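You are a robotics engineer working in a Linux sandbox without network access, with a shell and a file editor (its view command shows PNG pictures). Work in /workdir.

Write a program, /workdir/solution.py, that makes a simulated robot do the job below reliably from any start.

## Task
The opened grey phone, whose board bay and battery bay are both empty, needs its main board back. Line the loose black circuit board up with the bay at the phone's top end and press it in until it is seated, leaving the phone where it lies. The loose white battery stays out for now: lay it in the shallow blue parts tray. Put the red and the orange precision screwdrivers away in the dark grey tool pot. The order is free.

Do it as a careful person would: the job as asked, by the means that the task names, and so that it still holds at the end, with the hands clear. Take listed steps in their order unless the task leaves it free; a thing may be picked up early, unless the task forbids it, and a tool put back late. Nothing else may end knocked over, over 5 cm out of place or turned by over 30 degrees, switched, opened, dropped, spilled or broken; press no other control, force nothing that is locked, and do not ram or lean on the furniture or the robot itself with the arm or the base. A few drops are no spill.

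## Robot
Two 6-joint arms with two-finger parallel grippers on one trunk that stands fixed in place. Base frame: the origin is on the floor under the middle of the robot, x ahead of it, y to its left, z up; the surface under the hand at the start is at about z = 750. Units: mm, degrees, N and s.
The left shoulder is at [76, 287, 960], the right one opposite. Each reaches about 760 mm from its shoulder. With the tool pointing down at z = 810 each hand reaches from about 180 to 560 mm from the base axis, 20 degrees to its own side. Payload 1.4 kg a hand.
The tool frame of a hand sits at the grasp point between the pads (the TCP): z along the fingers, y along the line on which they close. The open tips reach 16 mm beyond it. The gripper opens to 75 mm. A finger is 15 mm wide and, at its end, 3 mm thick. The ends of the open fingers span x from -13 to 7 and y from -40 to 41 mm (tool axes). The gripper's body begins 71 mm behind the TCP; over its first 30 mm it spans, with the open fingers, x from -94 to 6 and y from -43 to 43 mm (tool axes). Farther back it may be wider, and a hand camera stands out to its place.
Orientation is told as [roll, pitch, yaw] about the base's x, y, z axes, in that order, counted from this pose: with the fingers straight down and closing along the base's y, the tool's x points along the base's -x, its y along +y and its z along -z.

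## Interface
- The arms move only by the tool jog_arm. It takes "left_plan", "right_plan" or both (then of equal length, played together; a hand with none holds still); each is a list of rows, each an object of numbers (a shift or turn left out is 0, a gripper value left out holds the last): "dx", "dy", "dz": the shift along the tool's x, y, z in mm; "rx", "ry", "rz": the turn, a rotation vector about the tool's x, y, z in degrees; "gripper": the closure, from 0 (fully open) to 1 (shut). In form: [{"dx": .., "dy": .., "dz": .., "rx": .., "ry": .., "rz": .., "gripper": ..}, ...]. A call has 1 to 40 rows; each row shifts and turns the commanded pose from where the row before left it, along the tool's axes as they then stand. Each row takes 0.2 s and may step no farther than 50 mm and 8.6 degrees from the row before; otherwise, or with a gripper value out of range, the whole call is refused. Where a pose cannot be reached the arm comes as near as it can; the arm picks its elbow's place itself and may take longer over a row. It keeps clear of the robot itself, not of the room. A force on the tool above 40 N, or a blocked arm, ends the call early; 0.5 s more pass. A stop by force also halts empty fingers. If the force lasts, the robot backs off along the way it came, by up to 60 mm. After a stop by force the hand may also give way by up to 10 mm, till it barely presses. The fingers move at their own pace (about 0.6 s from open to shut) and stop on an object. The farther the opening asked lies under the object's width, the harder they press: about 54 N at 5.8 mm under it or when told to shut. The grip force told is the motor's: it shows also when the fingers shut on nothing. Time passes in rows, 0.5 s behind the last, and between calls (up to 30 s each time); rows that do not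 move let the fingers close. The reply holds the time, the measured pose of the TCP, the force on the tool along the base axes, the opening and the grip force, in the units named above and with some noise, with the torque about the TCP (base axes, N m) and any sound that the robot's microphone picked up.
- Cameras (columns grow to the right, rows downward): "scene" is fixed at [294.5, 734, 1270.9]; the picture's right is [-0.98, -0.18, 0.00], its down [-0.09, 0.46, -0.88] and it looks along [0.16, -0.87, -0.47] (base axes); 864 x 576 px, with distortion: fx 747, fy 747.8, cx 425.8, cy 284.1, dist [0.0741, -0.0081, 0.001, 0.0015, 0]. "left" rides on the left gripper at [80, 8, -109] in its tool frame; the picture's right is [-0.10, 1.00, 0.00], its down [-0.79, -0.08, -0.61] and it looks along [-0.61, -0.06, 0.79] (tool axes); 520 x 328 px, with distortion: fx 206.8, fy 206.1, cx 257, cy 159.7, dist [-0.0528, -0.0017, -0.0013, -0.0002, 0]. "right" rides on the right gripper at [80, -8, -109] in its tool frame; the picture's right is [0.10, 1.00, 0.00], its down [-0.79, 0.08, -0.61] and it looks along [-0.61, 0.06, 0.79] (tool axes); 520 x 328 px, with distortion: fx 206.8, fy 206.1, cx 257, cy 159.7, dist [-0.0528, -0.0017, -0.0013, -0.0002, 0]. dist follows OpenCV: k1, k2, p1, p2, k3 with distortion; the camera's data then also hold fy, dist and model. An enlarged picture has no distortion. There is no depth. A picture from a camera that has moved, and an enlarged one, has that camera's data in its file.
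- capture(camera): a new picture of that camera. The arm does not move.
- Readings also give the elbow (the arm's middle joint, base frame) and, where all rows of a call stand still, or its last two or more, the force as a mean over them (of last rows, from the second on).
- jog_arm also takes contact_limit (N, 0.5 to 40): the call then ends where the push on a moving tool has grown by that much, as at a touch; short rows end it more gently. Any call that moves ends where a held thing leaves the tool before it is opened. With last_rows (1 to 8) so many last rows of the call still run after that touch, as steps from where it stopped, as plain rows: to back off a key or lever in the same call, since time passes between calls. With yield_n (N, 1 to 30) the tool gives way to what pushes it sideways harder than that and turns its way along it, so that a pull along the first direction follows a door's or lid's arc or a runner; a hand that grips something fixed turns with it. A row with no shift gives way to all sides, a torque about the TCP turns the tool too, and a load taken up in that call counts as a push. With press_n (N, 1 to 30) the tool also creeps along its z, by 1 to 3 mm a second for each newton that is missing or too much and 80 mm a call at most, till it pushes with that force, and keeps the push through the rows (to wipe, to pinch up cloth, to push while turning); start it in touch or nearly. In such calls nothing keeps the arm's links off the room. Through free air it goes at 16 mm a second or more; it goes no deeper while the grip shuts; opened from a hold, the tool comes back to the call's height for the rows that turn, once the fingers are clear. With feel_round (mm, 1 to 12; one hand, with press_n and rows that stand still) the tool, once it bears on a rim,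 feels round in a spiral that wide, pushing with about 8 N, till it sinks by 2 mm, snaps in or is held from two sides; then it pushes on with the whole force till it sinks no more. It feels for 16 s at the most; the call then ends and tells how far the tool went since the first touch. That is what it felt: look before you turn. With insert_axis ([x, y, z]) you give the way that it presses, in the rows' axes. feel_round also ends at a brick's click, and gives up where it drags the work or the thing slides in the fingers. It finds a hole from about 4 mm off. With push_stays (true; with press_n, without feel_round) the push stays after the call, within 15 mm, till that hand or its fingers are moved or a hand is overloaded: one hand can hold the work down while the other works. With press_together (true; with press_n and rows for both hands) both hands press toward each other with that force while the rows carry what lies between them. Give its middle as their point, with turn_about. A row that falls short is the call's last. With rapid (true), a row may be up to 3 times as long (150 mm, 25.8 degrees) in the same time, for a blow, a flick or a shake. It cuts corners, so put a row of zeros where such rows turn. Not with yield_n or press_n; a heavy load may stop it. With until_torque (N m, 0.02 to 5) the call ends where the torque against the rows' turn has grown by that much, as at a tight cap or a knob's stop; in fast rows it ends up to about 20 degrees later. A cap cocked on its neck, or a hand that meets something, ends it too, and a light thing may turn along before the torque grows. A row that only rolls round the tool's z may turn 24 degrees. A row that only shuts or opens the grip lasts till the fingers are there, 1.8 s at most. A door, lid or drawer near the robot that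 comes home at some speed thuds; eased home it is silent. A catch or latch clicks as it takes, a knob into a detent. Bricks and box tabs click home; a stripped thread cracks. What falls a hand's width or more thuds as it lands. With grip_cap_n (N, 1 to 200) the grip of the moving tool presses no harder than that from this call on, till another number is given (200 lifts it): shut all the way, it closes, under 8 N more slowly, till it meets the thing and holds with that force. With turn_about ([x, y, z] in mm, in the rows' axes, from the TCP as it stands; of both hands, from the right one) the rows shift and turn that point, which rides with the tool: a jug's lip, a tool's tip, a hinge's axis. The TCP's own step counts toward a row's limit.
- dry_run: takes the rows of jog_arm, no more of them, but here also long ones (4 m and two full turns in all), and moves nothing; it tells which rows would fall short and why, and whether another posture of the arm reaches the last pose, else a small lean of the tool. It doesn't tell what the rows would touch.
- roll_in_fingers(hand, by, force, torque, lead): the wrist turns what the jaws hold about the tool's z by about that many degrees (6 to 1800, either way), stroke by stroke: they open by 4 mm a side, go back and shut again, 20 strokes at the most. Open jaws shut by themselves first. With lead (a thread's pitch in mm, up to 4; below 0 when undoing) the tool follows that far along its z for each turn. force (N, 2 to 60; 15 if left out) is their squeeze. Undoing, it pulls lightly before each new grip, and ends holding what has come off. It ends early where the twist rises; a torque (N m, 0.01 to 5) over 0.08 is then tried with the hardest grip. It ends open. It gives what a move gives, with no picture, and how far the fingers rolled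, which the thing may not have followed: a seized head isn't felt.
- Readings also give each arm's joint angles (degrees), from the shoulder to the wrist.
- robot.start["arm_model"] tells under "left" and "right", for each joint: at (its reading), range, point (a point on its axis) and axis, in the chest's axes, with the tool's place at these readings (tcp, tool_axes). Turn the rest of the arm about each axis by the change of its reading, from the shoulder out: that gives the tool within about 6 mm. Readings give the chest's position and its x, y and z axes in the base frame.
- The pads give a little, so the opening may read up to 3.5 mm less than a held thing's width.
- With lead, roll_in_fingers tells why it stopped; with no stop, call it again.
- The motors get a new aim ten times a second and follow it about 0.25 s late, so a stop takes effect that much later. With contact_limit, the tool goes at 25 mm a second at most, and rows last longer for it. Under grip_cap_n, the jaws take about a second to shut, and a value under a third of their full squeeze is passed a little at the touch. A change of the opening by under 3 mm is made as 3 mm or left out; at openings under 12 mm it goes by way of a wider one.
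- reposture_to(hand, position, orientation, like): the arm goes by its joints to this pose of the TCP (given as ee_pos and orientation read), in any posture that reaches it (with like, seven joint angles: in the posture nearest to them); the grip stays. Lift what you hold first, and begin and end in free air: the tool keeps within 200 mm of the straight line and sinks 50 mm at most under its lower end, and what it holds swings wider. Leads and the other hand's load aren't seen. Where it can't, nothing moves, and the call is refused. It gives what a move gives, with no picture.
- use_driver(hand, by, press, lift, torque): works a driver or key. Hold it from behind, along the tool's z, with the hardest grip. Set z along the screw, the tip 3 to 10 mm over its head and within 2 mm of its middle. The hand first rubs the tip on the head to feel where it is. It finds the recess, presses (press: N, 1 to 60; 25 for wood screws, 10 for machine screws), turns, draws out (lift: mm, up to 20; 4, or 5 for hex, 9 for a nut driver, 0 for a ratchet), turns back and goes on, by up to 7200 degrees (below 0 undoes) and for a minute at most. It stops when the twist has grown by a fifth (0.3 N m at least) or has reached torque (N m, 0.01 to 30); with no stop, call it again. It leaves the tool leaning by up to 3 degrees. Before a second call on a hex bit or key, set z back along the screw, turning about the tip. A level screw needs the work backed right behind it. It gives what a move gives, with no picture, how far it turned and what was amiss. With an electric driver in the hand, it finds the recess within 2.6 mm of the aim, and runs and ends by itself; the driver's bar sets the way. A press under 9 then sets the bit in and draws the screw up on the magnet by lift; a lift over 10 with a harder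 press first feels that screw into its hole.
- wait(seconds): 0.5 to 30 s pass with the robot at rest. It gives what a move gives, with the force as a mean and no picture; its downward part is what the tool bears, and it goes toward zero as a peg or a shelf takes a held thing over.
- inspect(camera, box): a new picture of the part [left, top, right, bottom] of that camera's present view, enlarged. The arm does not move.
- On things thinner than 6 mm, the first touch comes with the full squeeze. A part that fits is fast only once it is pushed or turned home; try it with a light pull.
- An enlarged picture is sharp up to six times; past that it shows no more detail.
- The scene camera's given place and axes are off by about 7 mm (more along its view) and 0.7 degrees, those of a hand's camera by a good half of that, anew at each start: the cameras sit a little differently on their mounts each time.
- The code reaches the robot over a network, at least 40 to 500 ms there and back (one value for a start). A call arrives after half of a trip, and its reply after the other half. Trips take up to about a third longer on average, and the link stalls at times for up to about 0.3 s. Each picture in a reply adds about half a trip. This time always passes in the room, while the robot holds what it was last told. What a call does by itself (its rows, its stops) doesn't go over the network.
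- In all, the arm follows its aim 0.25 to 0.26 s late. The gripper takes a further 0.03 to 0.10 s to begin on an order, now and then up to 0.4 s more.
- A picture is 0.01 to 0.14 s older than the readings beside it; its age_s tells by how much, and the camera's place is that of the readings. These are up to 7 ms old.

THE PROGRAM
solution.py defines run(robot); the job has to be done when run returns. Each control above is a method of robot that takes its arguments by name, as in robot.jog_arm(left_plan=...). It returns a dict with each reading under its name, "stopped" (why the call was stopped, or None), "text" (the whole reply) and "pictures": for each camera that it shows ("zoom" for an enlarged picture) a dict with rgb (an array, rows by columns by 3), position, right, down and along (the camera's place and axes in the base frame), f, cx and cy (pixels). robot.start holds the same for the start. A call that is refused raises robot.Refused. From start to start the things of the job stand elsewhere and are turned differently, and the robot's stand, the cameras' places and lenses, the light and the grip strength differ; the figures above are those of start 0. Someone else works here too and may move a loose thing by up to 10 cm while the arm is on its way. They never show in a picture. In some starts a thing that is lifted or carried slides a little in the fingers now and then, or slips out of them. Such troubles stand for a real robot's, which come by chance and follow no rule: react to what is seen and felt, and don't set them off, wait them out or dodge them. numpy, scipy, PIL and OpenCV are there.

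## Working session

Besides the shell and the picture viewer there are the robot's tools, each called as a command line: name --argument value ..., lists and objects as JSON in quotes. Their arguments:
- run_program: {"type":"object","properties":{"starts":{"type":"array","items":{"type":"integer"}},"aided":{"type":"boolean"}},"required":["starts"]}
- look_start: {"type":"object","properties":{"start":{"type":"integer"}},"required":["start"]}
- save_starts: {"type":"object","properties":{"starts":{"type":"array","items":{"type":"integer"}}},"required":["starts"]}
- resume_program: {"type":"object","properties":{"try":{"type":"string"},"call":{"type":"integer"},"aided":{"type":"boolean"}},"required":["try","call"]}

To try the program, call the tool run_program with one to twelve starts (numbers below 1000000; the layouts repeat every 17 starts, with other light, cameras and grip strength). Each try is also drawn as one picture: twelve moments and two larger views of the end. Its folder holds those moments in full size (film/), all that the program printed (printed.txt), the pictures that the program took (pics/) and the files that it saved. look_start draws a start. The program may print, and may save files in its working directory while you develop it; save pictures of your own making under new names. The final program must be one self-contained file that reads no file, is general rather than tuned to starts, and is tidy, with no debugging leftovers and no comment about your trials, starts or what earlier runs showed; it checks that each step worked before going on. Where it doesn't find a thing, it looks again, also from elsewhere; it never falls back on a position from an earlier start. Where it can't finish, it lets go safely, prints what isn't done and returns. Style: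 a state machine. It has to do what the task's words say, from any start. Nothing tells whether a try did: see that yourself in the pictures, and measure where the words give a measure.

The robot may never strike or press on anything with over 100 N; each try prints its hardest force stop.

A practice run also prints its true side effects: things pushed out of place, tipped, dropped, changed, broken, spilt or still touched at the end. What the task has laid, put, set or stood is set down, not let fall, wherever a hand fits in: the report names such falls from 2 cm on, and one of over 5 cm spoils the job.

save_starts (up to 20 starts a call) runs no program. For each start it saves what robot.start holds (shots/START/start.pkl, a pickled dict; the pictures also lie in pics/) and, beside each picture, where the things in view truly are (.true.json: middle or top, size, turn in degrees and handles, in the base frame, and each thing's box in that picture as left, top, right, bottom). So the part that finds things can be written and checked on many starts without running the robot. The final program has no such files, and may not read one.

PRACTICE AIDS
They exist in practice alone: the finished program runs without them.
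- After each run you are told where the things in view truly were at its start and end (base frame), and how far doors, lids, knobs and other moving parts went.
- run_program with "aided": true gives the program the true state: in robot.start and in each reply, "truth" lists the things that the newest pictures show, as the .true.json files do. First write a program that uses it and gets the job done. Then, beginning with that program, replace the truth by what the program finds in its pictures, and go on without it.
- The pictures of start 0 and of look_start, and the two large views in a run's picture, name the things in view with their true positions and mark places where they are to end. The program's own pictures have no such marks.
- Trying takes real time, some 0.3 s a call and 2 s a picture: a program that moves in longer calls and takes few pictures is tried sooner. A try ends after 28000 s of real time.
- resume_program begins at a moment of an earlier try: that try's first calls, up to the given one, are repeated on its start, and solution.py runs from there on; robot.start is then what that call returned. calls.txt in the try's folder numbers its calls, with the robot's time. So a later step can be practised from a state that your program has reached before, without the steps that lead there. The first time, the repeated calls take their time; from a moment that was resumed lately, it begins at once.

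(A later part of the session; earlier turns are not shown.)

```bash
cd /workdir; cat dev/src/10_head.py dev/src/20_parts.py
```

```text
"""Seat a phone's main board, lay its battery in the tray and put two screwdrivers in the pot.

Things are found by matching simple models of them to the pictures. Every fit of a thing that
lies flat also tells how the arm truly stands, which corrects its readings. Lengths are in mm,
angles in degrees, and poses are 4 x 4 matrices in the base frame unless they are named otherwise.
"""
import copy
import functools
import itertools
from collections import Counter
from dataclasses import dataclass, replace

import cv2
import numpy as np
from numpy.linalg import inv, norm
from scipy.optimize import least_squares
from scipy.spatial.transform import Rotation

TABLE = 750.0
SIDES = ("left", "right")


class Setback(Exception):
    """A step did not work; the state machine lets go and looks again."""


# ---------------------------------------------------------------- poses

def rigid(shift=(0, 0, 0), turn=(0, 0, 0)):
    """Pose from a shift and a rotation vector."""
    pose = np.eye(4)
    pose[:3, :3] = cv2.Rodrigues(np.radians(np.array(turn, float)))[0]
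    pose[:3, 3] = shift
    return pose


def lying(x, y, yaw):
    """Pose of a thing that lies on the table."""
    return rigid((x, y, TABLE), (0, 0, yaw))


def from_axes(position, axes):
    u, _, vt = np.linalg.svd(np.array(axes, float).T)
    pose = rigid(position)
    pose[:3, :3] = u @ vt
    return pose


def pointing(yaw=0.0, lean=0.0, roll=0.0):
    """The tool's turn: fingers down, then leaning away from its camera and rolled sideways."""
    return (rigid(turn=(0, 0, yaw)) @ rigid(turn=(roll, 0, 0)) @ rigid(turn=(0, -lean, 0))
            @ np.diag([-1.0, 1.0, -1.0, 1.0]))


def apply(pose, points):
    return np.asarray(points, float) @ pose[:3, :3].T + pose[:3, 3]


def raised(pose, height):
    return rigid((0, 0, height)) @ pose


def turn_of(pose):
    return Rotation.from_matrix(pose[:3, :3]).as_rotvec(degrees=True)


def heading(vector):
    return float(np.degrees(np.arctan2(vector[1], vector[0])))


def yaw_of(pose):
    return heading(pose[:2, 0])


def tilt_of(pose):
    return heading((pose[2, 2], norm(pose[:2, 2])))


def propped(pose):
    """Whether a thing at this pose lies on something else than the table."""
    return abs(pose[2, 3] - TABLE) + tilt_of(pose) > 0.1


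def gap(a, b):
    """Level distance between two poses."""
    return float(norm(a[:2, 3] - b[:2, 3]))


def line(start, end, spacing):
    return np.linspace(start, end, int(norm(np.subtract(end, start)) / spacing) + 2)


# ---------------------------------------------------------------- what the things look like

MAT = (88, 98, 118)
COLOUR_AXES = np.array([[0.2, 0.2, 0.2], [1.0, -1.0, 0.0], [0.5, 0.5, -1.0]], np.float32)


def tones(rgb):
    """Logarithmic brightness and two colour axes; a colour cast only shifts them."""
    return np.log(np.asarray(rgb, np.float32) + 14) @ COLOUR_AXES.T


@dataclass
class Contour:
    """Points on edges, the edges' directions, the colour step from right to left of each, and how
    far the real edges may lie from them."""
    points: np.ndarray
    along: np.ndarray
    steps: np.ndarray
    slack: float = 0.35


def colour_step(inside, outside):
    inside, outside = np.asarray(inside, float), np.asarray(outside, float)
    return (inside - outside) @ COLOUR_AXES.T / ((inside + outside).mean(-1, keepdims=True) / 2 + 14)


def outline(x0, x1, y0, y1, radius, spacing):
    """Evenly spaced points, anticlockwise round a rounded rectangle, and their directions."""
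    corners = ((x1 - radius, y1 - radius), (x0 + radius, y1 - radius),
               (x0 + radius, y0 + radius), (x1 - radius, y0 + radius))
    arcs = [np.radians(90 * k + np.linspace(0, 90, 7)) for k in range(4)]
    ring = np.vstack([c + radius * np.c_[np.cos(a), np.sin(a)] for c, a in zip(corners, arcs)])
    ring = np.vstack([ring, ring[:1]])
    length = np.r_[0, np.cumsum(norm(np.diff(ring, axis=0), axis=1))]
    count = max(10, int(length[-1] / spacing))

    def at(shift):
        s = ((np.arange(count) + 0.5) * length[-1] / count + shift) % length[-1]
        return np.c_[np.interp(s, length, ring[:, 0]), np.interp(s, length, ring[:, 1])]

    along = at(0.2) - at(-0.2)
    return at(0.0), along / norm(along, axis=1, keepdims=True)


class Part:
    """A thing as coloured patches (x0, x1, y0, y1, corner radius, height, colour, sharp), seen
    from above and painted in their order. The first patch or `box` gives its outline. `level` is
    the height of what is seen, `top` that of the thing, and `grain` the size of telling detail.
    A match must score LIKELY in a whole view to earn a close look, and there KNOWN at the thing's
    last place or NEW elsewhere; then the share SUPPORT of its edges must be found."""

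    FINE, MARGIN, REACH, GROUND = 0.2, 6, 4, MAT
    LIKELY, KNOWN, NEW, SUPPORT = 0.12, 0.15, 0.4, 0.6
    YAWS, STRETCHES = np.arange(0, 360, 6), (1.0,)

    def __init__(self, name, patches, level, top, grain, spacing=1.5, box=None):
        self.name, self.level, self.top, self.grain = name, level, top, grain
        box = np.array(box or patches[0][:4], float).reshape(2, 2)
        self.middle, self.half = box.mean(1), np.diff(box).ravel() / 2
        self.radius = float(norm(self.half))
        self.size = 2 * (self.half + self.MARGIN)
        self.paint = np.full((*np.round(self.size / self.FINE).astype(int), 3), self.GROUND, np.uint8)
        owner = np.full(self.paint.shape[:2], -1, np.int16)
        for k, patch in enumerate(patches):
            ring = np.round(self.cell(outline(*patch[:5], self.FINE)[0])[:, ::-1]).astype(np.int32)
            cv2.fillPoly(self.paint, [ring], patch[6])
            cv2.fillPoly(owner, [ring], k)
        points, along, steps = [], [], []
        for k, patch in enumerate(patches):
            ring, way = outline(*patch[:5], spacing)
            inner, outer = (tuple(np.round(self.cell(ring + s * way[:, ::-1] * (-1, 1))).astype(int).T)
                            for s in (0.5, -0.5))
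            step = colour_step(self.paint[inner], self.paint[outer])
            keep = (owner[inner] == k) & (owner[outer] < k) & (norm(step, axis=1) > 0.1) & patch[7]
            points.append(np.c_[ring, np.full(len(ring), patch[5])][keep])
            along.append(np.c_[way, np.zeros(len(way))][keep])
            steps.append(step[keep])
        self.contour = Contour(np.vstack(points), np.vstack(along), np.vstack(steps))

    def cell(self, points):
        return (points - self.middle + self.size / 2) / self.FINE - 0.5

    def features(self, rgb, grain):
        """What is compared between the template and a picture, both seen from above."""
        image = tones(rgb)
        image[..., 0] -= 0.6 * cv2.GaussianBlur(image[..., 0], (0, 0), 12 / grain)
        return image

    def template(self, grain):
        rows, columns = np.round(self.size / grain).astype(int)
        small = cv2.resize(self.paint, (columns, rows), interpolation=cv2.INTER_AREA)
        return self.features(cv2.GaussianBlur(small.astype(np.float32), (0, 0), 0.8), grain)

    def edges(self, eye):
        """The contour as it is seen from this point of the thing's frame."""
        return self.contour

    def centre(self, pose):
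        return apply(pose, (*self.middle, self.level))

    def corners(self, margin=0.0, height=0.0):
        return np.array([(*(self.middle + (self.half + margin) * signs), height)
                         for signs in ((-1, -1), (1, -1), (1, 1), (-1, 1))])

    def block(self):
        return np.vstack([self.corners(0.5, 0), self.corners(0.5, min(self.top, 9))])

    def border(self, margin=0.0):
        corners = self.corners(margin)
        return np.vstack([line(a, b, 8) for a, b in zip(corners, np.roll(corners, 1, 0))])

    def distance(self, pose, points):
        """Level distance of points from the thing's outline, 0 inside it."""
        local = apply(inv(pose), points)[:, :2]
        return norm(np.maximum(np.abs(local - self.middle) - self.half, 0), axis=1)


class Battery(Part):
    """Known by the purple band beside its white, as white alone is common."""

    NEW = 0.48

    def features(self, rgb, grain):
        _, red, yellow = np.moveaxis(tones(rgb), -1, 0)
        purple = np.clip(np.minimum(red + 0.05, red / 4 - yellow / 2), 0, 0.2)
        return np.dstack([super().features(rgb, grain)[..., 0], 4 * purple])


class Tray(Part):
    """Known by its blue alone. On the sides that face the camera its outline is its foot."""

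    MARGIN, REACH = 18, 9
    YAWS = np.arange(0, 180, 6)

    def features(self, rgb, grain):
        return np.clip(-tones(rgb)[..., 1:].sum(-1, keepdims=True) / 0.2 - 1.8, 0, 1)

    def edges(self, eye):
        points = self.contour.points.copy()
        outward = self.contour.along[:, 1::-1] * (1, -1)
        points[((eye - points)[:, :2] * outward).sum(1) > 0, 2] = 0
        return replace(self.contour, points=points, slack=0.9)


class Wall(Part):
    """The space of a tray's wall alone."""

    def distance(self, pose, points):
        inside = (self.half - 5 - np.abs(apply(inv(pose), points)[:, :2])).min(1)
        return np.maximum(super().distance(pose, points), inside)


class Driver(Part):
    """A screwdriver, known by its handle's hue. Its x runs from the cap's end to the tip."""

    KNOWN = NEW = 0.45
    HANDLE = np.array([(8.5, 3.7), (15, 3.2), (22, 2.9), (35, 3.8), (58, 3.8), (67.5, 2.0)])

    def __init__(self, name, colour):
        super().__init__(name, [(8.5, 67, -3.5, 3.5, 1, 4.5, colour, True)],
                         level=4.5, top=11, grain=1.5, box=(0, 102, -5.5, 5.5))
        self.hue = tones(colour)[1:]

    def tint(self, rgb):
        """How much of the handle's colour each pixel has, and whether its hue is the handle's."""
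        colours = tones(rgb)[..., 1:] / (self.hue @ self.hue)
        along, across = colours @ self.hue, colours @ (self.hue[::-1] * (1, -1))
        return along, np.abs(across) < 0.3 * along + 0.05

    def features(self, rgb, grain):
        along, alike = self.tint(rgb)
        ground = cv2.morphologyEx(along, cv2.MORPH_OPEN, np.ones((int(14 / grain),) * 2))
        return np.float32(alike * np.clip((along - np.maximum(ground, 0)) / 0.35 - 0.45, 0, 1))[..., None]


class Round(Part):
    """An upright tube, known by its thin, lighter rim."""

    GROUND = (42, 42, 45)
    LIKELY, NEW, SUPPORT = 0.24, 0.2, 0.5
    YAWS, STRETCHES = (0,), (0.88, 0.92, 0.96, 1.0, 1.04, 1.08, 1.12)
    WALL = 4.0

    def features(self, rgb, grain):
        light = tones(rgb)[..., 0]
        return np.clip(light - cv2.GaussianBlur(light, (0, 0), 3 / grain), -0.06, 0.06)[..., None]

    def rings(self, *heights):
        ring = outline(*np.outer(self.half + 3, (-1, 1)).ravel(), self.half[0] + 3, 18)[0]
        return np.array([(x, y, z) for x, y in ring for z in heights])

    def distance(self, pose, points):
        out = norm(np.asarray(points)[:, :2] - pose[:2, 3], axis=1) - self.half[0]
        return np.maximum(np.maximum(out, -out - self.WALL), 0)


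class Column(Round):
    """A round space that the hands keep out of."""

    WALL = np.inf


def disc(x, y, radius, height, colour):
    return (x - radius, x + radius, y - radius, y + radius, radius, height, colour, True)


def plates(height, colour, *boxes):
    return [(*box, 0.2, height, colour, True) for box in boxes]


GOLD, BRASS, COPPER, STEEL = (200, 170, 100), (150, 130, 80), (210, 140, 95), (175, 180, 180)
DARK, FRAME, FLOOR, WHITE, PURPLE = (42, 44, 48), (62, 65, 68), (140, 145, 150), (215, 215, 218), (100, 75, 150)

# The board's and the phone's x run toward the phone's top; the phone's origin is its bay's middle.
BOARD = Part("main board", [
    (-23, 23, -33.4, 33.4, 5, 0.3, (50, 58, 72), True),
    *plates(1.3, STEEL, (-15.9, 2.2, -25.9, -10.9), (-17.4, -4.3, -9.7, 7.4), (-11.9, 1.1, 8.7, 25.7)),
    *plates(2.3, COPPER, (-11.9, 1.6, -24.7, -12.3), (-8, 0.4, 9.6, 22.9)),
    *plates(1.2, STEEL, (-13.8, -4.7, -31.7, -27.1), (-1, 5.3, -30.9, -25.7), (-9.9, -0.8, 26.8, 31.4),
            (13.2, 20.4, -14.8, -8.2), (15.8, 20.5, -24.9, -16.9)),
    *plates(1.8, BRASS, (-21.2, -18.2, -26.3, -18.7), (-21.4, -18.9, -7.9, 5.6), (-20.9, -18.4, 16.8, 26.4),
            (-16, -13.5, 14.3, 22.9), (7.8, 10.4, -25.8, -18.1)),
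    (2.6, 5.7, 9.7, 25.2, 0.3, 1.2, STEEL, False),
    (6.7, 18.2, 7.5, 27.6, 2, 3.2, (130, 135, 140), False),
    *[disc(12.8, y, 2.5, 3.3, DARK) for y in (12.75, 22)],
    *[disc(x, y, 1.95, 1, GOLD) for x, y in ((-20.1, -13.05), (-20.1, 12.75), (8.7, -29.85), (5.7, 29.65))],
], level=1.5, top=4, grain=2.0)

PHONE = Part("phone", [
    (-126.5, 25.7, -36, 36, 9, 5, FRAME, False),
    (-102, 23.6, -33.7, 33.7, 4, 3, FLOOR, False),
    (-101.4, -27.15, -30.6, 30.2, 1, 3, (172, 178, 178), True),
    *plates(3.5, FRAME, (-25.25, -23.9, -33.6, 33.6)),
    *plates(3, (55, 55, 57), (-102, -25.7, 1.35, 14.3)),
    *plates(5.5, (165, 90, 45), (-26.4, -24.15, 1.8, 13.8)),
    (-14.8, 1.2, -17.2, 8.85, 1, 3, (190, 150, 142), True),
    (7.1, 19, 6.85, 28.7, 1, 3, DARK, True),
    (14.55, 21.5, -8.55, 4.2, 1, 3, DARK, True),
    (-123, -105, 5, 33, 2, 4, (45, 90, 65), False),
    (-122, -106, -8.5, 2, 0.3, 5, (190, 120, 65), False),
    (-113, -106, -4, 5, 0.3, 6, WHITE, False),
    *[disc(x, y, 1.78, 3, GOLD) for x, y in
      ((-20.65, -14.1), (-20.65, 12.8), (16.1, -29), (8.25, 9.85), (9.15, 30.6))],
], level=3.5, top=6, grain=3.0)

BATTERY = Battery("battery", [
    (-31, 31, -36.3, 36.3, 2, 4, WHITE, True),
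    (-30.2, -19.3, -36.2, 36.2, 0.5, 4, PURPLE, True),
    (-28, -22, -18, 18, 0.5, 4, (150, 135, 180), False),
    (-11, 23, 10, 18.5, 0.5, 4, (165, 155, 190), False),
    (-14, 26, 26, 32, 0.5, 4, (135, 135, 138), False),
], level=4, top=4, grain=2.5, spacing=2.0)

RED = Driver("red screwdriver", (140, 22, 26))
ORANGE = Driver("orange screwdriver", (175, 110, 22))
TRAY = Tray("tray", [(-60, 60, -47.2, 47.2, 5, 16, (35, 100, 175), True)], level=12, top=16, grain=4.0, spacing=3.0)
TRAY_WALL = Wall("tray's wall", [(-60, 60, -47.2, 47.2, 5, 16, DARK, True)], level=12, top=16, grain=4.0)
POT = Round("tool pot", [disc(0, 0, 35, 80, (72, 74, 82)), disc(0, 0, 31.5, 80, DARK)],
            level=80, top=80, grain=1.6, spacing=3.0)
BOTTLE = Column("bottle", [disc(0, 0, 55, 0, WHITE)], level=162, top=325, grain=4.0)
POTTED = Column("screwdrivers in the pot", [disc(0, 0, 48, 0, WHITE)], level=80, top=112, grain=4.0)
DRIVERS = (RED, ORANGE)
TRAY_FLOOR, POT_FLOOR, BAY_FLOOR = 2.0, 7.0, 4.5


def room(points, things):
    """How far these points stay from all the things, given as {part: pose}."""
    return min((np.hypot(part.distance(pose, points), np.maximum(points[:, 2] - TABLE - part.top, 0)).min()
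                for part, pose in things.items()), default=np.inf)
```

```bash
cd /workdir; cat dev/src/30_vision.py
```

```text
# ---------------------------------------------------------------- pictures

class Picture:
    """A picture with its lens. `pose` is the camera's; `hidden` marks what the hand covers."""

    def __init__(self, data):
        self.rgb = np.asarray(data["rgb"], np.float32)
        self.focal = np.array([data["f"], data.get("fy", data["f"])], float)
        self.centre = np.array([data["cx"], data["cy"]], float)
        self.dist = np.array(data.get("dist", np.zeros(5)), float)
        self.pose = from_axes(data["position"], [data[k] for k in ("right", "down", "along")])
        self.hidden = np.zeros(self.rgb.shape[:2], np.uint8)
        self.size = np.array(self.hidden.shape[::-1])

    def pixels(self, points):
        """Pixels of points given in the camera's frame."""
        flat = np.clip(points[..., :2] / np.maximum(points[..., 2:], 1.0), -1.8, 1.8)
        x, y, r2 = flat[..., 0], flat[..., 1], (flat ** 2).sum(-1)
        k1, k2, p1, p2, k3 = self.dist
        gain = 1 + r2 * (k1 + r2 * (k2 + r2 * k3))
        bent = np.stack([x * gain + 2 * p1 * x * y + p2 * (r2 + 2 * x * x),
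                         y * gain + p1 * (r2 + 2 * y * y) + 2 * p2 * x * y], -1)
        return bent * self.focal + self.centre

    def project(self, points):
        return self.pixels(apply(inv(self.pose), points))

    def shows(self, pixels, border=2):
        inside = ((pixels >= border) & (pixels < self.size - border)).all(-1)
        cells = np.where(inside[..., None], pixels, 0).astype(int)
        return inside & (self.hidden[cells[..., 1], cells[..., 0]] == 0)

    def box(self, pixels):
        """The part of the view, of the view's own shape, that holds these pixels."""
        half = np.clip((np.ptp(pixels, axis=0) / self.size).max(), 1 / 6, 0.9) * self.size / 2
        middle = np.clip((pixels.min(0) + pixels.max(0)) / 2, half, self.size - half)
        return [int(round(edge)) for edge in np.r_[middle - half, middle + half]]

    def hide(self, points):
        """Marks the hull of points, given in the camera's frame, as covered."""
        hull = cv2.convexHull(np.round(self.pixels(points)).astype(np.int32))
        cv2.fillConvexPoly(self.hidden, hull, 1)

    def covered_by(self, points):
        """A copy in which the hull of these points of the base frame is hidden too."""
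        other = copy.copy(self)
        other.hidden = self.hidden.copy()
        if len(points):
            other.hide(apply(inv(self.pose), points))
        return other

    def sample(self, pixels, rgb=None):
        return cv2.remap(self.rgb if rgb is None else rgb, pixels.astype(np.float32), None,
                         cv2.INTER_LINEAR, borderMode=cv2.BORDER_REPLICATE)

    def plan(self, centre, radius, grain, height):
        """The level plane at this height seen from above (rows along x), and where it shows."""
        ticks = np.arange(-int(radius / grain), int(radius / grain) + 1) * grain
        x, y = np.meshgrid(centre[0] + ticks, centre[1] + ticks, indexing="ij")
        pixels = self.project(np.stack([x, y, np.full_like(x, TABLE + height)], -1))
        detail = grain * self.focal[0] / norm(self.pose[:3, 3] - (*centre, TABLE + height))
        rgb = cv2.GaussianBlur(self.rgb, (0, 0), max(0.5, 0.5 * detail))
        return self.sample(pixels, rgb), self.shows(pixels)

    def on_level(self, pixels, height):
        """Where the rays of these pixels meet a level plane."""
        lens = np.array([[self.focal[0], 0, self.centre[0]], [0, self.focal[1], self.centre[1]], [0, 0, 1]])
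        flat = cv2.undistortPoints(np.array(pixels, float).reshape(-1, 1, 2), lens, self.dist)[:, 0]
        rays = np.c_[flat, np.ones(len(flat))] @ self.pose[:3, :3].T
        return self.pose[:3, 3] + rays * (TABLE + height - self.pose[2, 3]) / np.minimum(rays[:, 2:], -0.01)


def peaks(scores, count, spread):
    """The highest places of a score map, at least `spread` cells apart."""
    scores = scores.copy()
    for _ in range(count):
        row, column = np.unravel_index(np.argmax(scores), scores.shape)
        yield float(scores[row, column]), row, column
        cv2.circle(scores, (int(column), int(row)), int(spread), -1.0, -1)


def match(part, picture, centre, radius, grain, yaws, count=1):
    """The best (score, pose) for a part whose middle lies within `radius` of `centre`. Where
    several are asked for, their middles have to show. Stretches allow for a wrong camera tilt."""
    rgb, shown = picture.plan(centre, radius + part.radius + part.MARGIN + 2, grain, part.level)
    if shown.sum() < 50:
        return []
    rgb[~shown] = np.median(rgb[shown], axis=0)
    plan, model = part.features(rgb, grain), part.template(grain)
    plan[~shown] = model.mean((0, 1))
    model -= model.mean((0, 1))
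    size, cells = plan.shape[0], model.shape[0] * model.shape[1]
    middle = (size - 1) / 2
    best, best_yaw = np.full((size, size), -1, np.float32), np.zeros((size, size), np.float32)
    away = (centre - picture.pose[:2, 3])[::-1] / norm(centre - picture.pose[:2, 3])
    for yaw, stretch in itertools.product(yaws, part.STRETCHES):
        shape = rigid(turn=(0, 0, yaw))[:2, :2] @ (stretch * (np.eye(2) + (stretch - 1) * np.outer(away, away)))
        spin = np.c_[shape, middle * (1 - shape.sum(1))]
        turned = cv2.warpAffine(plan, spin, (size, size), borderMode=cv2.BORDER_REPLICATE)
        product = cv2.matchTemplate(turned, model, cv2.TM_CCORR)
        sums, squares = (cv2.boxFilter(image, -1, model.shape[1::-1], anchor=(0, 0), normalize=False)
                         [:product.shape[0], :product.shape[1]] for image in (turned, turned ** 2))
        spread = np.atleast_3d(squares - sums ** 2 / cells).sum(-1)
        score = 2 * product / (spread + (model ** 2).sum())
        spin[:, 2] -= (np.array(model.shape[1::-1]) - 1) / 2
        score = cv2.warpAffine(score, spin, (size, size), borderValue=-1,
                               flags=cv2.INTER_LINEAR | cv2.WARP_INVERSE_MAP)
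        best_yaw[score > best] = yaw
        best = np.maximum(best, score)
    if count > 1:
        best[~shown] = -1
    return [(score, lying(centre[0] + (row - middle) * grain, centre[1] + (column - middle) * grain,
                          best_yaw[row, column]) @ rigid((*-part.middle, 0)))
            for score, row, column in peaks(best, count, part.radius / grain)]


def find_edges(picture, pixels, normals, steps, reach):
    """How far along its normal each edge truly lies, and whether it was found."""
    ticks = np.arange(-np.ceil(reach) - 2, np.ceil(reach) + 2.1, 0.5)
    probes = pixels[:, None] + ticks[:, None] * normals[:, None]
    sideways = normals[:, None, ::-1] * (1, -1)
    rgb = sum(picture.sample(probes + k * sideways) for k in (-1.2, 0, 1.2)) / 3
    level = cv2.blur(rgb.mean(-1), (13, 1)) + 14
    rgb = cv2.GaussianBlur(rgb, (7, 1), 1.2)
    size = norm(steps, axis=1, keepdims=True)
    fall = np.einsum("ntc,nc->nt", (rgb[:, :-4] - rgb[:, 4:]) @ COLOUR_AXES.T, steps / size) / level[:, 2:-2]
    ticks, inner = ticks[3:-3], fall[:, 1:-1]
    crest = (inner >= fall[:, :-2]) & (inner >= fall[:, 2:])
    merit = crest * np.minimum(inner, size) * (1 - 0.5 * (ticks / (reach + 1)) ** 2)
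    rows, at = np.arange(len(pixels)), merit.argmax(1)
    before, top, after = (fall[rows, at + k] for k in range(3))
    shift = 0.25 * (before - after) / np.minimum(before - 2 * top + after, -1e-6)
    found = crest[rows, at] & (top > np.maximum(0.12 * size[:, 0], 0.025))
    return ticks[at] + np.clip(shift, -0.5, 0.5), found


@dataclass
class Fit:
    values: np.ndarray
    covariance: np.ndarray
    support: float
    shown: float

    def sound(self, least):
        return self.support > least and self.shown > 0.25


def fit_contour(picture, contour, place, covariance, reach):
    """Fits the values v of place(v), the thing's pose in the camera's frame, to the picture's
    edges. `covariance` is that of v beforehand. Strong edges are first sought within `reach` mm;
    faint ones join once the fit is close."""
    weight = np.linalg.cholesky(inv(covariance)).T
    values = np.zeros(len(covariance))
    scale = picture.focal[0] / np.median(apply(place(values), contour.points)[:, 2])
    strong = norm(contour.steps, axis=1) > 0.2
    for span in np.geomspace(max(reach * scale, 2.5), 2.0, 7):
        pose = place(values)
        pixels = picture.pixels(apply(pose, contour.points))
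        way = picture.pixels(apply(pose, contour.points + 0.3 * contour.along)) - pixels
        normals = way[:, ::-1] * (-1, 1) / np.maximum(norm(way, axis=1, keepdims=True), 1e-9)
        shown = picture.shows(pixels)
        offsets, found = find_edges(picture, pixels, normals, contour.steps, span)
        use = shown & found & (strong | (span < max(1.3 * scale, 3.1)))
        if use.sum() < 12:
            return Fit(values, covariance, 0.0, float(shown.mean()))
        targets = pixels[use] + offsets[use, None] * normals[use]
        noise = max(0.6, (contour.slack - 0.35) * scale) * np.sqrt(max(use.sum() / 40, 1))

        def misses(v):
            return ((picture.pixels(apply(place(v), contour.points[use])) - targets) * normals[use]).sum(1)

        def residuals(v):
            miss = misses(v)
            return np.r_[miss / np.sqrt(1 + (3 * miss / span) ** 2) / noise, weight @ v]

        result = least_squares(residuals, values, x_scale=np.sqrt(np.diag(covariance)), max_nfev=8)
        values = result.x
    close = np.abs(misses(values)) < max(1.2, contour.slack * scale)
    return Fit(values, inv(result.jac.T @ result.jac), close.sum() / shown.sum(), float(shown.mean()))


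def pinpoint(part, picture, guesses, radius, yaws, spread, least):
    """Finds a part that is off the table, near one of the guesses, in all six freedoms; None if it
    isn't there."""
    best = None
    for guess in guesses:
        frame = guess @ inv(lying(0, 0, 0))
        local = copy.copy(picture)
        local.pose = inv(frame) @ picture.pose
        for _, pose in match(part, local, part.middle, radius, 0.6 * part.grain, yaws):
            fit = fit_contour(local, part.contour, lambda v: inv(local.pose) @ pose @ rigid(v[:3], v[3:]),
                              np.diag(np.square(spread)), 4)
            if fit.sound(least):
                best, least = frame @ pose @ rigid(fit.values[:3], fit.values[3:]), fit.support + 0.04
    return best


def find_propped(part, picture, flat):
    """Finds a part that seems to lie at `flat`, but may lie higher or lean on something."""
    ray, spread = part.centre(flat) - picture.pose[:3, 3], (3, 3, 4, 6, 6, 4)
    props = ((2, 0, 0), (8, 0, 0), (16, 0, 0), (9, 14, 0), (9, -14, 0), (9, 0, 14), (9, 0, -14))
    guesses = [rigid(ray * height / ray[2]) @ flat @ rigid(turn=(*tilt, 0)) for height, *tilt in props]
    pose = pinpoint(part, picture, guesses, 8, (-4, 0, 4), spread, 0.5)
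    return pose if pose is None else pinpoint(part, picture, [pose], 4, (0,), spread, 0.5)


def strip(driver, picture, pose):
    """The picture along a screwdriver's axis, equally far past both ends of its handle: the x of
    the rows, the y of the columns, where the handle is, and what shows. Yellow is not a handle's colour."""
    x, y = driver.HANDLE[[0, -1], 0].mean() + np.arange(-64, 64.1, 0.5), np.arange(-12, 12.1, 0.5)
    pixels = picture.project(apply(pose, np.stack(np.broadcast_arrays(x[:, None], y, driver.level), -1)))
    rgb = picture.sample(pixels, cv2.GaussianBlur(picture.rgb, (0, 0), 0.8))
    ground = cv2.blur(np.median(rgb.mean(-1), axis=1)[:, None], (1, 7))
    rgb_lit = rgb * np.clip(70 / (ground[..., None] + 2), 1, 4)
    along, alike = driver.tint(rgb_lit)
    shown = picture.shows(pixels)
    along *= alike & shown
    deep = along > max(0.3, 0.6 * np.percentile(along, 98))
    if not deep.any():
        return x, y, deep, shown
    chroma, redness = np.ptp(rgb, axis=-1), tones(rgb_lit)[..., 1]
    glints = (along > 0.25) & (chroma > 0.8 * np.median(chroma[deep]))
    mask = (deep | glints) & (redness > 0.45 * np.percentile(redness[deep], 75))
    mask = cv2.morphologyEx(np.uint8(mask), cv2.MORPH_CLOSE, np.ones((5, 7)))
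    _, labels = cv2.connectedComponents(cv2.morphologyEx(mask, cv2.MORPH_OPEN, np.ones((17, 1))))
    areas = np.bincount(labels.ravel(), labels.ravel() > 0)
    handle = areas[labels] > max(100, 0.4 * areas.max())
    yellowish = handle.any() and np.median(redness[handle]) - np.median(redness) / 3 < 0.265
    return x, y, handle & (not yellowish), shown


def trace(driver, picture, pose):
    """Corrects a screwdriver's pose by its handle's axis and visible ends; None if it isn't there."""
    start, end = driver.HANDLE[[0, -1], 0]
    for _ in range(3):
        x, y, handle, shown = strip(driver, picture, pose)
        widths = handle.sum(1) / 2
        rows = np.flatnonzero(widths >= 2)
        whole = rows[shown[rows][:, np.abs(y) < 5].all(1)]
        if len(whole) < 36:
            return None
        middles = handle[whole] @ y / (2 * widths[whole])
        slope, offset = np.polyfit(x[whole], middles, 1)
        shifts = [x[row] - place for row, way, place in ((rows[0], -4, start), (rows[-1], 4, end))
                  if 0 <= row + way < len(x) and shown[row + way, np.abs(y) < 3].all()]
        if not shifts:
            return None
        pose = pose @ rigid((0, offset, 0), (0, 0, heading((1, slope)))) @ rigid((np.mean(shifts), 0, 0))
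    straight = np.std(middles - slope * x[whole] - offset) < 0.75 and 3 < np.median(widths[whole]) < 12
    unbroken = np.mean(((widths >= 2) | ~shown[:, np.abs(y) < 3].all(1))[rows[0]:rows[-1]]) > 0.75
    return pose if straight and unbroken and -22 < shifts[-1] - shifts[0] < 12 else None


def right_way_round(driver, picture, pose, guess):
    """The pose or its reverse, by the handle's waist and taper; where they don't show, by `guess`."""
    x, y, handle, shown = strip(driver, picture, pose)
    radii, model = handle.sum(1) / 4, np.interp(x, *driver.HANDLE.T)
    known = shown[:, np.abs(y) < 5].all(1) & (np.abs(x - x.mean()) < 27.5)
    uneven = (model - model[::-1]) * known * known[::-1]
    likeness = (radii - radii[::-1]) @ uneven / max(uneven @ uneven, 5) + 0.3 * pose[:3, 0] @ guess[:3, 0]
    return pose if likeness > 0 else pose @ rigid((2 * x.mean(), 0, 0), (0, 0, 180))


def rim_support(picture, pose, spread):
    """The share of the pot's rim that a fit from this pose finds."""
    return fit_contour(picture, POT.contour, lambda v: inv(picture.pose) @ pose @ rigid(v[:3], (*v[3:], 0)),
                       np.diag(np.square(spread)), POT.REACH).support


def on_rim(picture, pose):
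    """The pose near this one from which a fit doesn't mix up the two edges of the pot's rim."""
    starts = [pose @ rigid((x, y, 0)) for x, y in ((0, 0), (2.5, 0), (-2.5, 0), (0, 2.5), (0, -2.5))]
    return max(starts, key=lambda start: rim_support(picture, start, (15, 15, 4, 1.5, 1.5)))


def find_pot(picture, near):
    """The pot's pose in a picture of the fixed camera, up to 12 cm from `near`, or None."""
    return next((pose for score, pose in match(POT, picture, near[:2, 3], 120, POT.grain, POT.YAWS, 2)
                 if score > POT.LIKELY and rim_support(picture, pose, (20, 20, 10, 1, 1)) > 0.58), None)


def find_bottle(picture):
    """The bottle's pose, by the green band on its blue label, or None."""
    colours = tones(cv2.GaussianBlur(picture.rgb, (0, 0), 0.7))
    cold = (colours[..., 1] < -0.3) & (picture.hidden == 0)
    near_blue = cv2.dilate(np.uint8(cold & (colours[..., 2] < -0.45)), np.ones((7, 7))) > 0
    _, labels = cv2.connectedComponents(np.uint8(cold & (colours[..., 2] > -0.1)))
    for label, seam in Counter(labels[near_blue & (labels > 0)]).most_common(3):
        band = picture.on_level(np.argwhere(labels == label)[:, ::-1], BOTTLE.level)[:, :2]
        away = np.median(band, axis=0) - picture.pose[:2, 3]
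        width = np.ptp(band @ (away[::-1] * (1, -1))) / norm(away)
        if seam > 15 and 45 < width < 120:
            return lying(*(np.median(band, axis=0) + 36 * away / norm(away)), 0)
    return None
```

```bash
cd /workdir; cat dev/src/40_arm.py
```

```text
# ---------------------------------------------------------------- the arms

TIP = np.array([1.2, 0.0, 16.0])
FINGER = np.array([[-23.6, 0, -8], [-4.5, 0, 16], [6.6, 0, 16], [6.6, 2.7, 16], [8.6, 6.3, -13.4],
                   [9.1, 14.8, -35]])
FINGER_ROOT = np.array([[-94, 0, -58], [-94, 10, -71], [9, 38, -71], [9, 0, -71]])
PALM = np.array(list(itertools.product((-94, 12), (-78, 78), (-71, -101))), float)
WIDEST = 75.0
CHEST_FRONT, PEDESTAL_FRONT, PEDESTAL_TOP = 115.0, 160.0, 855.0
ACROSS_CHEST = 68.0
FOLDED = (5, 90, 85, 90)


def fingers(points, width):
    """Both fingers' points at this opening, from those of one finger."""
    return [(points + (0, width / 2, 0)) * (1, side, 1) for side in (1, -1)]


@functools.lru_cache(maxsize=64)
def hand_points(width):
    """Points on the fingers, and points on the hand's body, camera and wrist, in the tool's frame."""
    edges = [*zip(FINGER, FINGER[1:]), (FINGER[0], FINGER_ROOT[0]), (FINGER[2], FINGER_ROOT[3]),
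             (FINGER[-1], FINGER_ROOT[2]), ((-4.5, 2.7, 16), (-23.6, 5, -8)), ((-23.6, 5, -8), FINGER_ROOT[1])]
    finger = np.vstack([line(a, b, 4) for a, b in edges])
    palm = [line(a, b, 14) for a, b in itertools.combinations(PALM, 2)]
    ring = np.array([(np.cos(a), np.sin(a), 0) for a in np.radians(np.arange(0, 360, 30))])
    wrist = [(-44, 0, z) + 40 * ring for z in range(-260, -100, 30)]
    camera = [(86, 0, -120) + 28 * np.roll(ring, k, axis=1) for k in range(3)]
    return np.vstack(fingers(finger, width)), np.vstack(palm + wrist + camera)


def off_trunk(tool):
    """Whether the hand is clear of the robot's own body at this pose."""
    x, _, z = apply(tool, hand_points(0)[1]).T
    return (x > np.where(z < PEDESTAL_TOP, PEDESTAL_FRONT, CHEST_FRONT)).all()


def finger_contour(width):
    points, along = [], []
    for side, corners in zip((-1, 1), fingers(FINGER, width)):
        for start, end, count in zip(corners, corners[1:], (16, 8, 3, 14, 8)):
            points.append(start + np.outer((np.arange(count) + 0.5) / count, end - start))
            along.append(np.tile(side * (end - start) / norm(end - start), (count, 1)))
    points = np.vstack(points)
    return Contour(points, np.vstack(along), np.tile([-0.4, 0, 0], (len(points), 1)))


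class Chain:
    """The kinematics of an arm's six moving joints."""

    def __init__(self, model, chest):
        self.used = [k for k, axis in enumerate(model["axis"]) if any(axis)]
        self.zero, self.range, points, axes = (np.array(model[key], float)[self.used]
                                               for key in ("at", "range", "point", "axis"))
        self.points, self.axes = points + chest, axes / norm(axes, axis=1, keepdims=True)
        self.tool = from_axes(np.add(model["tcp"], chest), model["tool_axes"])
        self.range[0, 1] = min(self.range[0, 1], ACROSS_CHEST)

    def links(self, joints):
        pose, poses = np.eye(4), []
        for point, axis, angle in zip(self.points, self.axes, joints - self.zero):
            step = rigid(turn=axis * angle)
            step[:3, 3] = point - step[:3, :3] @ point
            pose = pose @ step
            poses.append(pose)
        return np.array(poses)

    def forward(self, joints):
        return self.links(joints)[-1] @ self.tool

    def slopes(self, links, point):
        """How a point on the tool shifts, and how the tool turns, with each joint (per radian)."""
        axes = np.einsum("kij,kj->ki", links[:, :3, :3], self.axes)
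        points = np.einsum("kij,kj->ki", links[:, :3, :3], self.points) + links[:, :3, 3]
        return np.c_[np.cross(axes, point - points), axes].T

    def solve(self, pose, joints, margin=0.0):
        """Joint angles near the given ones that reach the pose, or None."""
        weights = np.array([1, 1, 1, 200, 200, 200.0])
        for _ in range(30):
            links = self.links(joints)
            tool = links[-1] @ self.tool
            miss = weights * np.r_[pose[:3, 3] - tool[:3, 3], np.radians(turn_of(pose @ inv(tool)))]
            if norm(miss) < 0.05:
                return joints
            slope = weights[:, None] * self.slopes(links, tool[:3, 3])
            step = np.degrees(np.linalg.solve(slope.T @ slope + 25 * np.eye(6), slope.T @ miss))
            joints = np.clip(joints + step * min(1, 25 / np.abs(step).max()),
                             self.range[:, 0] + margin, self.range[:, 1] - margin)
        return None


def between(start, end, share):
    pose = start @ rigid(turn=share * turn_of(inv(start) @ end))
    pose[:3, 3] += share * (end[:3, 3] - start[:3, 3])
    return pose


def eased(steps):
    """The shares of a way of about so many steps that slows at its end."""
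    count = int(steps) + 1
    return np.r_[1:count, count - 0.35, count - 0.1, count] / count


class Arm:
    """One arm with its camera. It keeps a Kalman estimate of the errors of its readings: joint
    offsets (0:6), the camera's shift and turn on its mount (6:12), the height (12), and a tilt
    and height (13:16) that hold only near the present pose."""

    SPREAD = np.array([0.7, 1, 1, 2.5, 2, 2, 2.5, 2.5, 5, 0.25, 0.25, 0.25, 2, 0.4, 0.4, 1.5])
    FRICTION = np.array([0.2, 0.8, 0.45, 0.3, 0.33, 0.33])
    STIFFNESS = np.array([1400, 1400, 1400, 175, 175, 175.0])

    def __init__(self, robot, side):
        self.robot, self.side = robot, side
        self.chain = Chain(robot.start["arm_model"][side], np.array(robot.start["chest position"]))
        self.errors, self.covariance = np.zeros(16), np.diag(self.SPREAD ** 2)
        self.lag = np.outer((-1, 1), self.FRICTION)
        self.read(robot.start)
        self.command = self.measured_at = self.told
        self.seed, self.shoulder = self.joints, self.chain.points[0]
        self.snapped = self.knows_fingers = self.astray = False
        self.lens = Picture(robot.start["pictures"][side])
        self.mount = inv(self.told) @ self.lens.pose

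    def read(self, reply):
        turn = Rotation.from_euler("xyz", reply[f"{self.side}_orientation"], degrees=True)
        self.told = rigid(reply[f"{self.side}_ee_pos"], turn.as_rotvec(degrees=True)) @ pointing()
        joints = np.array(reply[f"{self.side}_joint angles"], float)[self.chain.used]
        finer = self.chain.solve(self.told, joints)
        self.joints = joints if finer is None else finer
        self.width = reply[f"{self.side}_grip_width"]

    def correction(self, joints, errors):
        """What turns a pose as it is read into the true one, at these joint angles."""
        true = self.chain.forward(joints + errors[:6])
        pivot = rigid(true[:3, 3])
        local = rigid((0, 0, errors[12] + errors[15]), (errors[13], errors[14], 0))
        return pivot @ local @ inv(pivot) @ true @ inv(self.chain.forward(joints))

    def camera(self, errors):
        """The camera's true pose on the tool."""
        return rigid(errors[6:9]) @ self.mount @ rigid(turn=errors[9:12])

    @property
    def pose(self):
        return self.correction(self.joints, self.errors) @ self.told

    def pose_at(self, joints):
        return self.correction(joints, self.errors) @ self.chain.forward(joints)

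    def joints_for(self, pose, joints, margin=0.0):
        """The joint readings at which the tool truly has this pose, or None."""
        for _ in range(2):
            joints = self.chain.solve(inv(self.correction(joints, self.errors)) @ pose, joints, margin)
            if joints is None:
                return None
        return joints

    def outward(self, pose):
        way = (pose[:3, 3] - self.shoulder) * (1, 1, 0)
        return way / norm(way)

    def reaches(self, *poses):
        """Whether the arm gets to all these poses with a little to spare."""
        joints = self.seed
        for pose in poses:
            joints = self.joints_for(rigid(7 * self.outward(pose)) @ pose, joints, 3.0)
            if joints is None:
                return False
        return True

    def play(self, rows, **options):
        for first in range(0, len(rows), 40):
            reply = self.robot.jog_arm(**{f"{self.side}_plan": rows[first:first + 40]}, **options)
            self.read(reply)
            self.snapped |= "snap" in reply["text"]
            if reply["stopped"]:
                self.command, self.astray = self.told, True
                raise Setback(reply["stopped"])
            self.astray |= "out of reach" in reply["text"]

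    def restate(self):
        """Sets the commanded pose anew, in free air, where the robot may have altered it."""
        if not self.astray:
            return
        aim = np.clip(self.joints + self.lag.mean(0), *self.chain.range.T)
        command, like = self.chain.forward(aim), np.zeros(7)
        like[self.chain.used] = aim
        turn = Rotation.from_matrix((command @ pointing())[:3, :3]).as_euler("xyz", degrees=True)
        try:
            self.read(self.robot.reposture_to(hand=self.side, position=command[:3, 3].tolist(),
                                              orientation=turn.tolist(), like=like.tolist()))
            self.command, self.astray = command, False
        except self.robot.Refused as refusal:
            print(f"the {self.side} arm keeps its command: {refusal}")

    def steer(self, commands):
        """Takes the commanded pose through these, a row or a few for each."""
        rows = []
        for goal in commands:
            whole = inv(self.command) @ goal
            count = int(max(norm(whole[:3, 3]) / 48, norm(turn_of(whole)) / 8.4)) + 1
            stops = [between(self.command, goal, k / count) for k in range(count + 1)]
            for before, after in zip(stops, stops[1:]):
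                step = inv(before) @ after
                rows.append(dict(zip(("dx", "dy", "dz", "rx", "ry", "rz"),
                                     map(float, np.r_[step[:3, 3], turn_of(step)]))))
            self.command = goal
        self.play(rows)

    def leading(self, joints, force):
        """The joint commands that make the fingertips push with this force from these angles."""
        links = self.chain.links(joints)
        lever = self.chain.slopes(links, apply(links[-1] @ self.chain.tool, TIP))[:3]
        return joints + force @ lever / self.STIFFNESS

    def follow(self, path, force=(0, 0, 0)):
        """Goes through joint angles. Each joint's command leads by the lag that it showed last, and
        by as much as makes the fingertips push with this force where something holds them back."""
        aims, before, ways = [], self.joints, np.zeros(6)
        for joints in path:
            after = self.leading(joints, force)
            ways = np.where(np.abs(after - before) > 0.04, np.sign(after - before), ways)
            aim = after + self.lag.mean(0) + ways * (self.lag[1] - self.lag[0]) / 2
            aims.append(np.clip(aim, *self.chain.range.T))
            before = after
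        self.steer([self.chain.forward(aim) for aim in aims])
        for row, way in enumerate((-1, 1)):
            seen = np.clip(aims[-1] - self.joints, way * self.FRICTION - 0.7, way * self.FRICTION + 0.7)
            self.lag[row] += 0.6 * (seen - self.lag[row]) * (ways == way) * (not any(force) and not self.astray)

    def relax(self):
        self.follow([self.joints])

    def move(self, goal, pace=10.0):
        """Goes in a straight line to a true pose."""
        path, start = [self.joints], self.pose
        whole = inv(start) @ goal
        for share in eased(max(norm(whole[:3, 3]) / pace, norm(turn_of(whole)) / (pace / 3))):
            path.append(self.joints_for(between(start, goal, share), path[-1]))
            if path[-1] is None:
                raise Setback("a pose is out of reach")
        self.follow(path[1:])

    def joint_path(self, stops):
        """Joint angles, a row apart, through those of these stops that exist."""
        stops, path = [joints for joints in stops if joints is not None], []
        for before, after in zip(stops, stops[1:]):
            span = norm(self.chain.forward(before)[:3, 3] - self.chain.forward(after)[:3, 3])
            steps = max(span / 28, np.abs(after - before).max() / 6)
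            path += [before + share * (after - before) for share in eased(steps) if steps > 0.02]
        return path

    def lifted(self, joints, height):
        """The joint angles with the tool at least this high, and drawn in a little."""
        pose = self.pose_at(joints)
        rise = max(height - pose[2, 3], 0)
        return self.joints_for(rigid(rise * ((0, 0, 1) - 0.35 * self.outward(pose))) @ pose, joints)

    def route(self, end, things, body):
        """The path to these joint angles: as low as keeps the points `body` of the hand clear of the
        things, or else by way of the folded arm, which swings freely."""
        def clearances(joints):
            points = apply(self.pose_at(joints), body)
            return np.array([points[:, 2].min() - TABLE, *(room(points, {part: things[part]}) for part in things)])

        def lack(stops):
            return max([0, *((needed - clearances(joints)).max() for joints in self.joint_path(stops))])

        def best(ways):
            tried = []
            for stops in ways:
                tried.append((lack(stops), stops))
                if tried[-1][0] == 0:
                    break
            return min(tried, key=lambda way: way[0])

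        def ways_out(joints):
            for swing, rise in itertools.product((0, 15, -15, 30), (0, 25, 60)):
                folded = np.r_[min(joints[0] + swing, 45), FOLDED, joints[5]]
                yield [joints, self.lifted(joints, self.pose_at(joints)[2, 3] + rise), folded]

        ends = (self.joints, end)
        needed = np.minimum(np.minimum(*map(clearances, ends)) - 3, 18)
        lowest = min(self.pose_at(joints)[2, 3] for joints in ends)
        short, stops = best([ends[0], *(self.lifted(joints, lowest + rise) for joints in ends), end]
                            for rise in (0, 25, 55, 100, 160))
        if short:
            away, back = (best(ways_out(joints))[1] for joints in ends)
            short, stops = best([away + back[::-1], stops])
        if short > 10:
            raise Setback("there is no clear way")
        return self.joint_path(stops) + [end]

    def travel(self, goal, things, load):
        """Goes to a pose by the joints, with the hand and its load clear of the things."""
        self.restate()
        end = self.joints_for(goal, self.seed)
        if end is None:
            raise Setback("a pose is out of reach")
        self.follow(self.route(end, things, np.vstack([*hand_points(self.width), load])))
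        if self.astray:
            self.restate()
            self.move(goal)

    def drag(self, shift, push):
        """Moves the fingertips by a level shift while they push down on what is under them."""
        start, length = self.pose, norm(shift)
        way = np.r_[shift[:2], 0] / length
        for lead in np.arange(3, length + 24, max(2, length / 10)):
            sunk = np.clip(self.pose[2, 3] - start[2, 3], -12, 0)
            joints = self.joints_for(raised(rigid(lead * way), sunk) @ start, self.joints)
            if joints is None or self.astray:
                break
            self.follow([joints], (0, 0, -push))
            if (apply(self.pose, TIP) - apply(start, TIP)) @ way > length:
                break

    def settle(self, pose, level=1.0, height=2.0, turn=1.0, tries=6):
        """Corrects the pose in free air till it is within these bounds; tells whether it is."""
        for attempt in range(tries + 1):
            miss = self.pose[:3, 3] - pose[:3, 3]
            if norm(miss[:2]) < level and abs(miss[2]) < height and norm(turn_of(inv(pose) @ self.pose)) < turn:
                return True
            joints = self.joints_for(pose, self.joints)
            if attempt == tries or joints is None:
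                return False
            self.follow([joints])

    def grip(self, width, force=200.0):
        row = {"gripper": float(np.clip(1 - width / WIDEST, 0, 1))}
        self.play([row, {}], grip_cap_n=force)

    def pinch(self, force):
        """Shuts the fingers till they stand still."""
        for _ in range(4):
            before = self.width
            self.grip(0, force)
            if abs(self.width - before) < 0.4:
                break

    def picture(self, points=None):
        """A new picture: the whole view, or the part that holds these points of the base frame."""
        if points is None:
            return self.develop(Picture(self.robot.capture(camera=self.side)["pictures"][self.side]))
        return self.enlarged(self.lens.pixels(apply(inv(self.pose @ self.camera(self.errors)), points)))

    def enlarged(self, pixels):
        """A new picture of the part of the view that holds these pixels."""
        reply = self.robot.inspect(camera=self.side, box=self.lens.box(pixels))
        return self.develop(Picture(reply["pictures"]["zoom"]))

    def develop(self, picture):
        """Gives a picture its camera's true pose and marks the hand in it."""
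        picture.pose = self.pose @ self.camera(self.errors)
        grown = fingers(np.vstack([FINGER + (1, 1, 1), FINGER - (1, 1, 0), FINGER_ROOT]), self.width)
        for points in (*grown, PALM):
            picture.hide(apply(inv(self.camera(self.errors)), points))
        return picture

    def fade(self):
        """Forgets the local errors as far as the tool has moved since they were measured."""
        step = inv(self.measured_at) @ self.told
        kept = np.exp(-norm(step[:3, 3]) / 150 - norm(turn_of(step)) / 40)
        fading = np.r_[np.ones(13), np.full(3, kept)]
        self.errors, self.measured_at = self.errors * fading, self.told
        self.covariance = self.covariance * np.outer(fading, fading) + np.diag((1 - fading ** 2) * self.SPREAD ** 2)

    def learn_height(self, height):
        """Takes in the tool's true height, known by a touch."""
        self.fade()
        slope = np.array([(self.correction(self.joints, self.errors + step) @ self.told - self.pose)[2, 3]
                          for step in np.eye(16)])
        gain = self.covariance @ slope / (slope @ self.covariance @ slope + 1.0)
        self.errors = self.errors + gain * (height - self.pose[2, 3])
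        self.covariance = self.covariance - np.outer(gain, slope @ self.covariance)

    def learn(self, fit):
        self.errors = self.errors + fit.values[:16]
        self.covariance = fit.covariance[:16, :16]

    def find_fingers(self):
        """Measures how the camera sits on the hand, by the open fingers' outline."""
        contour = finger_contour(self.width)
        frame = np.vstack([contour.points + shift for shift in ((0, 9, 16), (0, -9, 0))])
        picture = self.picture(apply(self.pose, frame))
        picture.hidden[:] = 0
        fit = fit_contour(picture, contour, lambda v: inv(self.camera(self.errors + v)), self.covariance, 7)
        if fit.support > 0.65:
            self.learn(fit)
            self.knows_fingers = True

    def measure(self, part, picture, guess, least, leeway=(15, 15, 6)):
        """Fits a part that lies on the table near `guess`, and with it the arm's errors; None if it
        isn't there."""
        seen = inv(self.pose) @ guess
        self.fade()

        def poses(v):
            tool = self.correction(self.joints, self.errors + v[:16]) @ self.told
            carried = tool @ seen
            return tool, lying(*carried[:2, 3], yaw_of(carried)) @ rigid((v[16], v[17], 0), (0, 0, v[18]))

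        def place(v):
            tool, thing = poses(v)
            return inv(tool @ self.camera(self.errors + v[:16])) @ thing

        spread = np.diag(np.r_[np.zeros(16), leeway] ** 2)
        spread[:16, :16] = self.covariance
        fit = fit_contour(picture, part.edges((inv(guess) @ picture.pose)[:3, 3]), place, spread, part.REACH)
        surprise = fit.values[:16] @ np.linalg.solve(self.covariance, fit.values[:16])
        if not fit.sound(least) or surprise > 50:
            return None
        pose = poses(fit.values)[1]
        self.learn(fit)
        return pose
```

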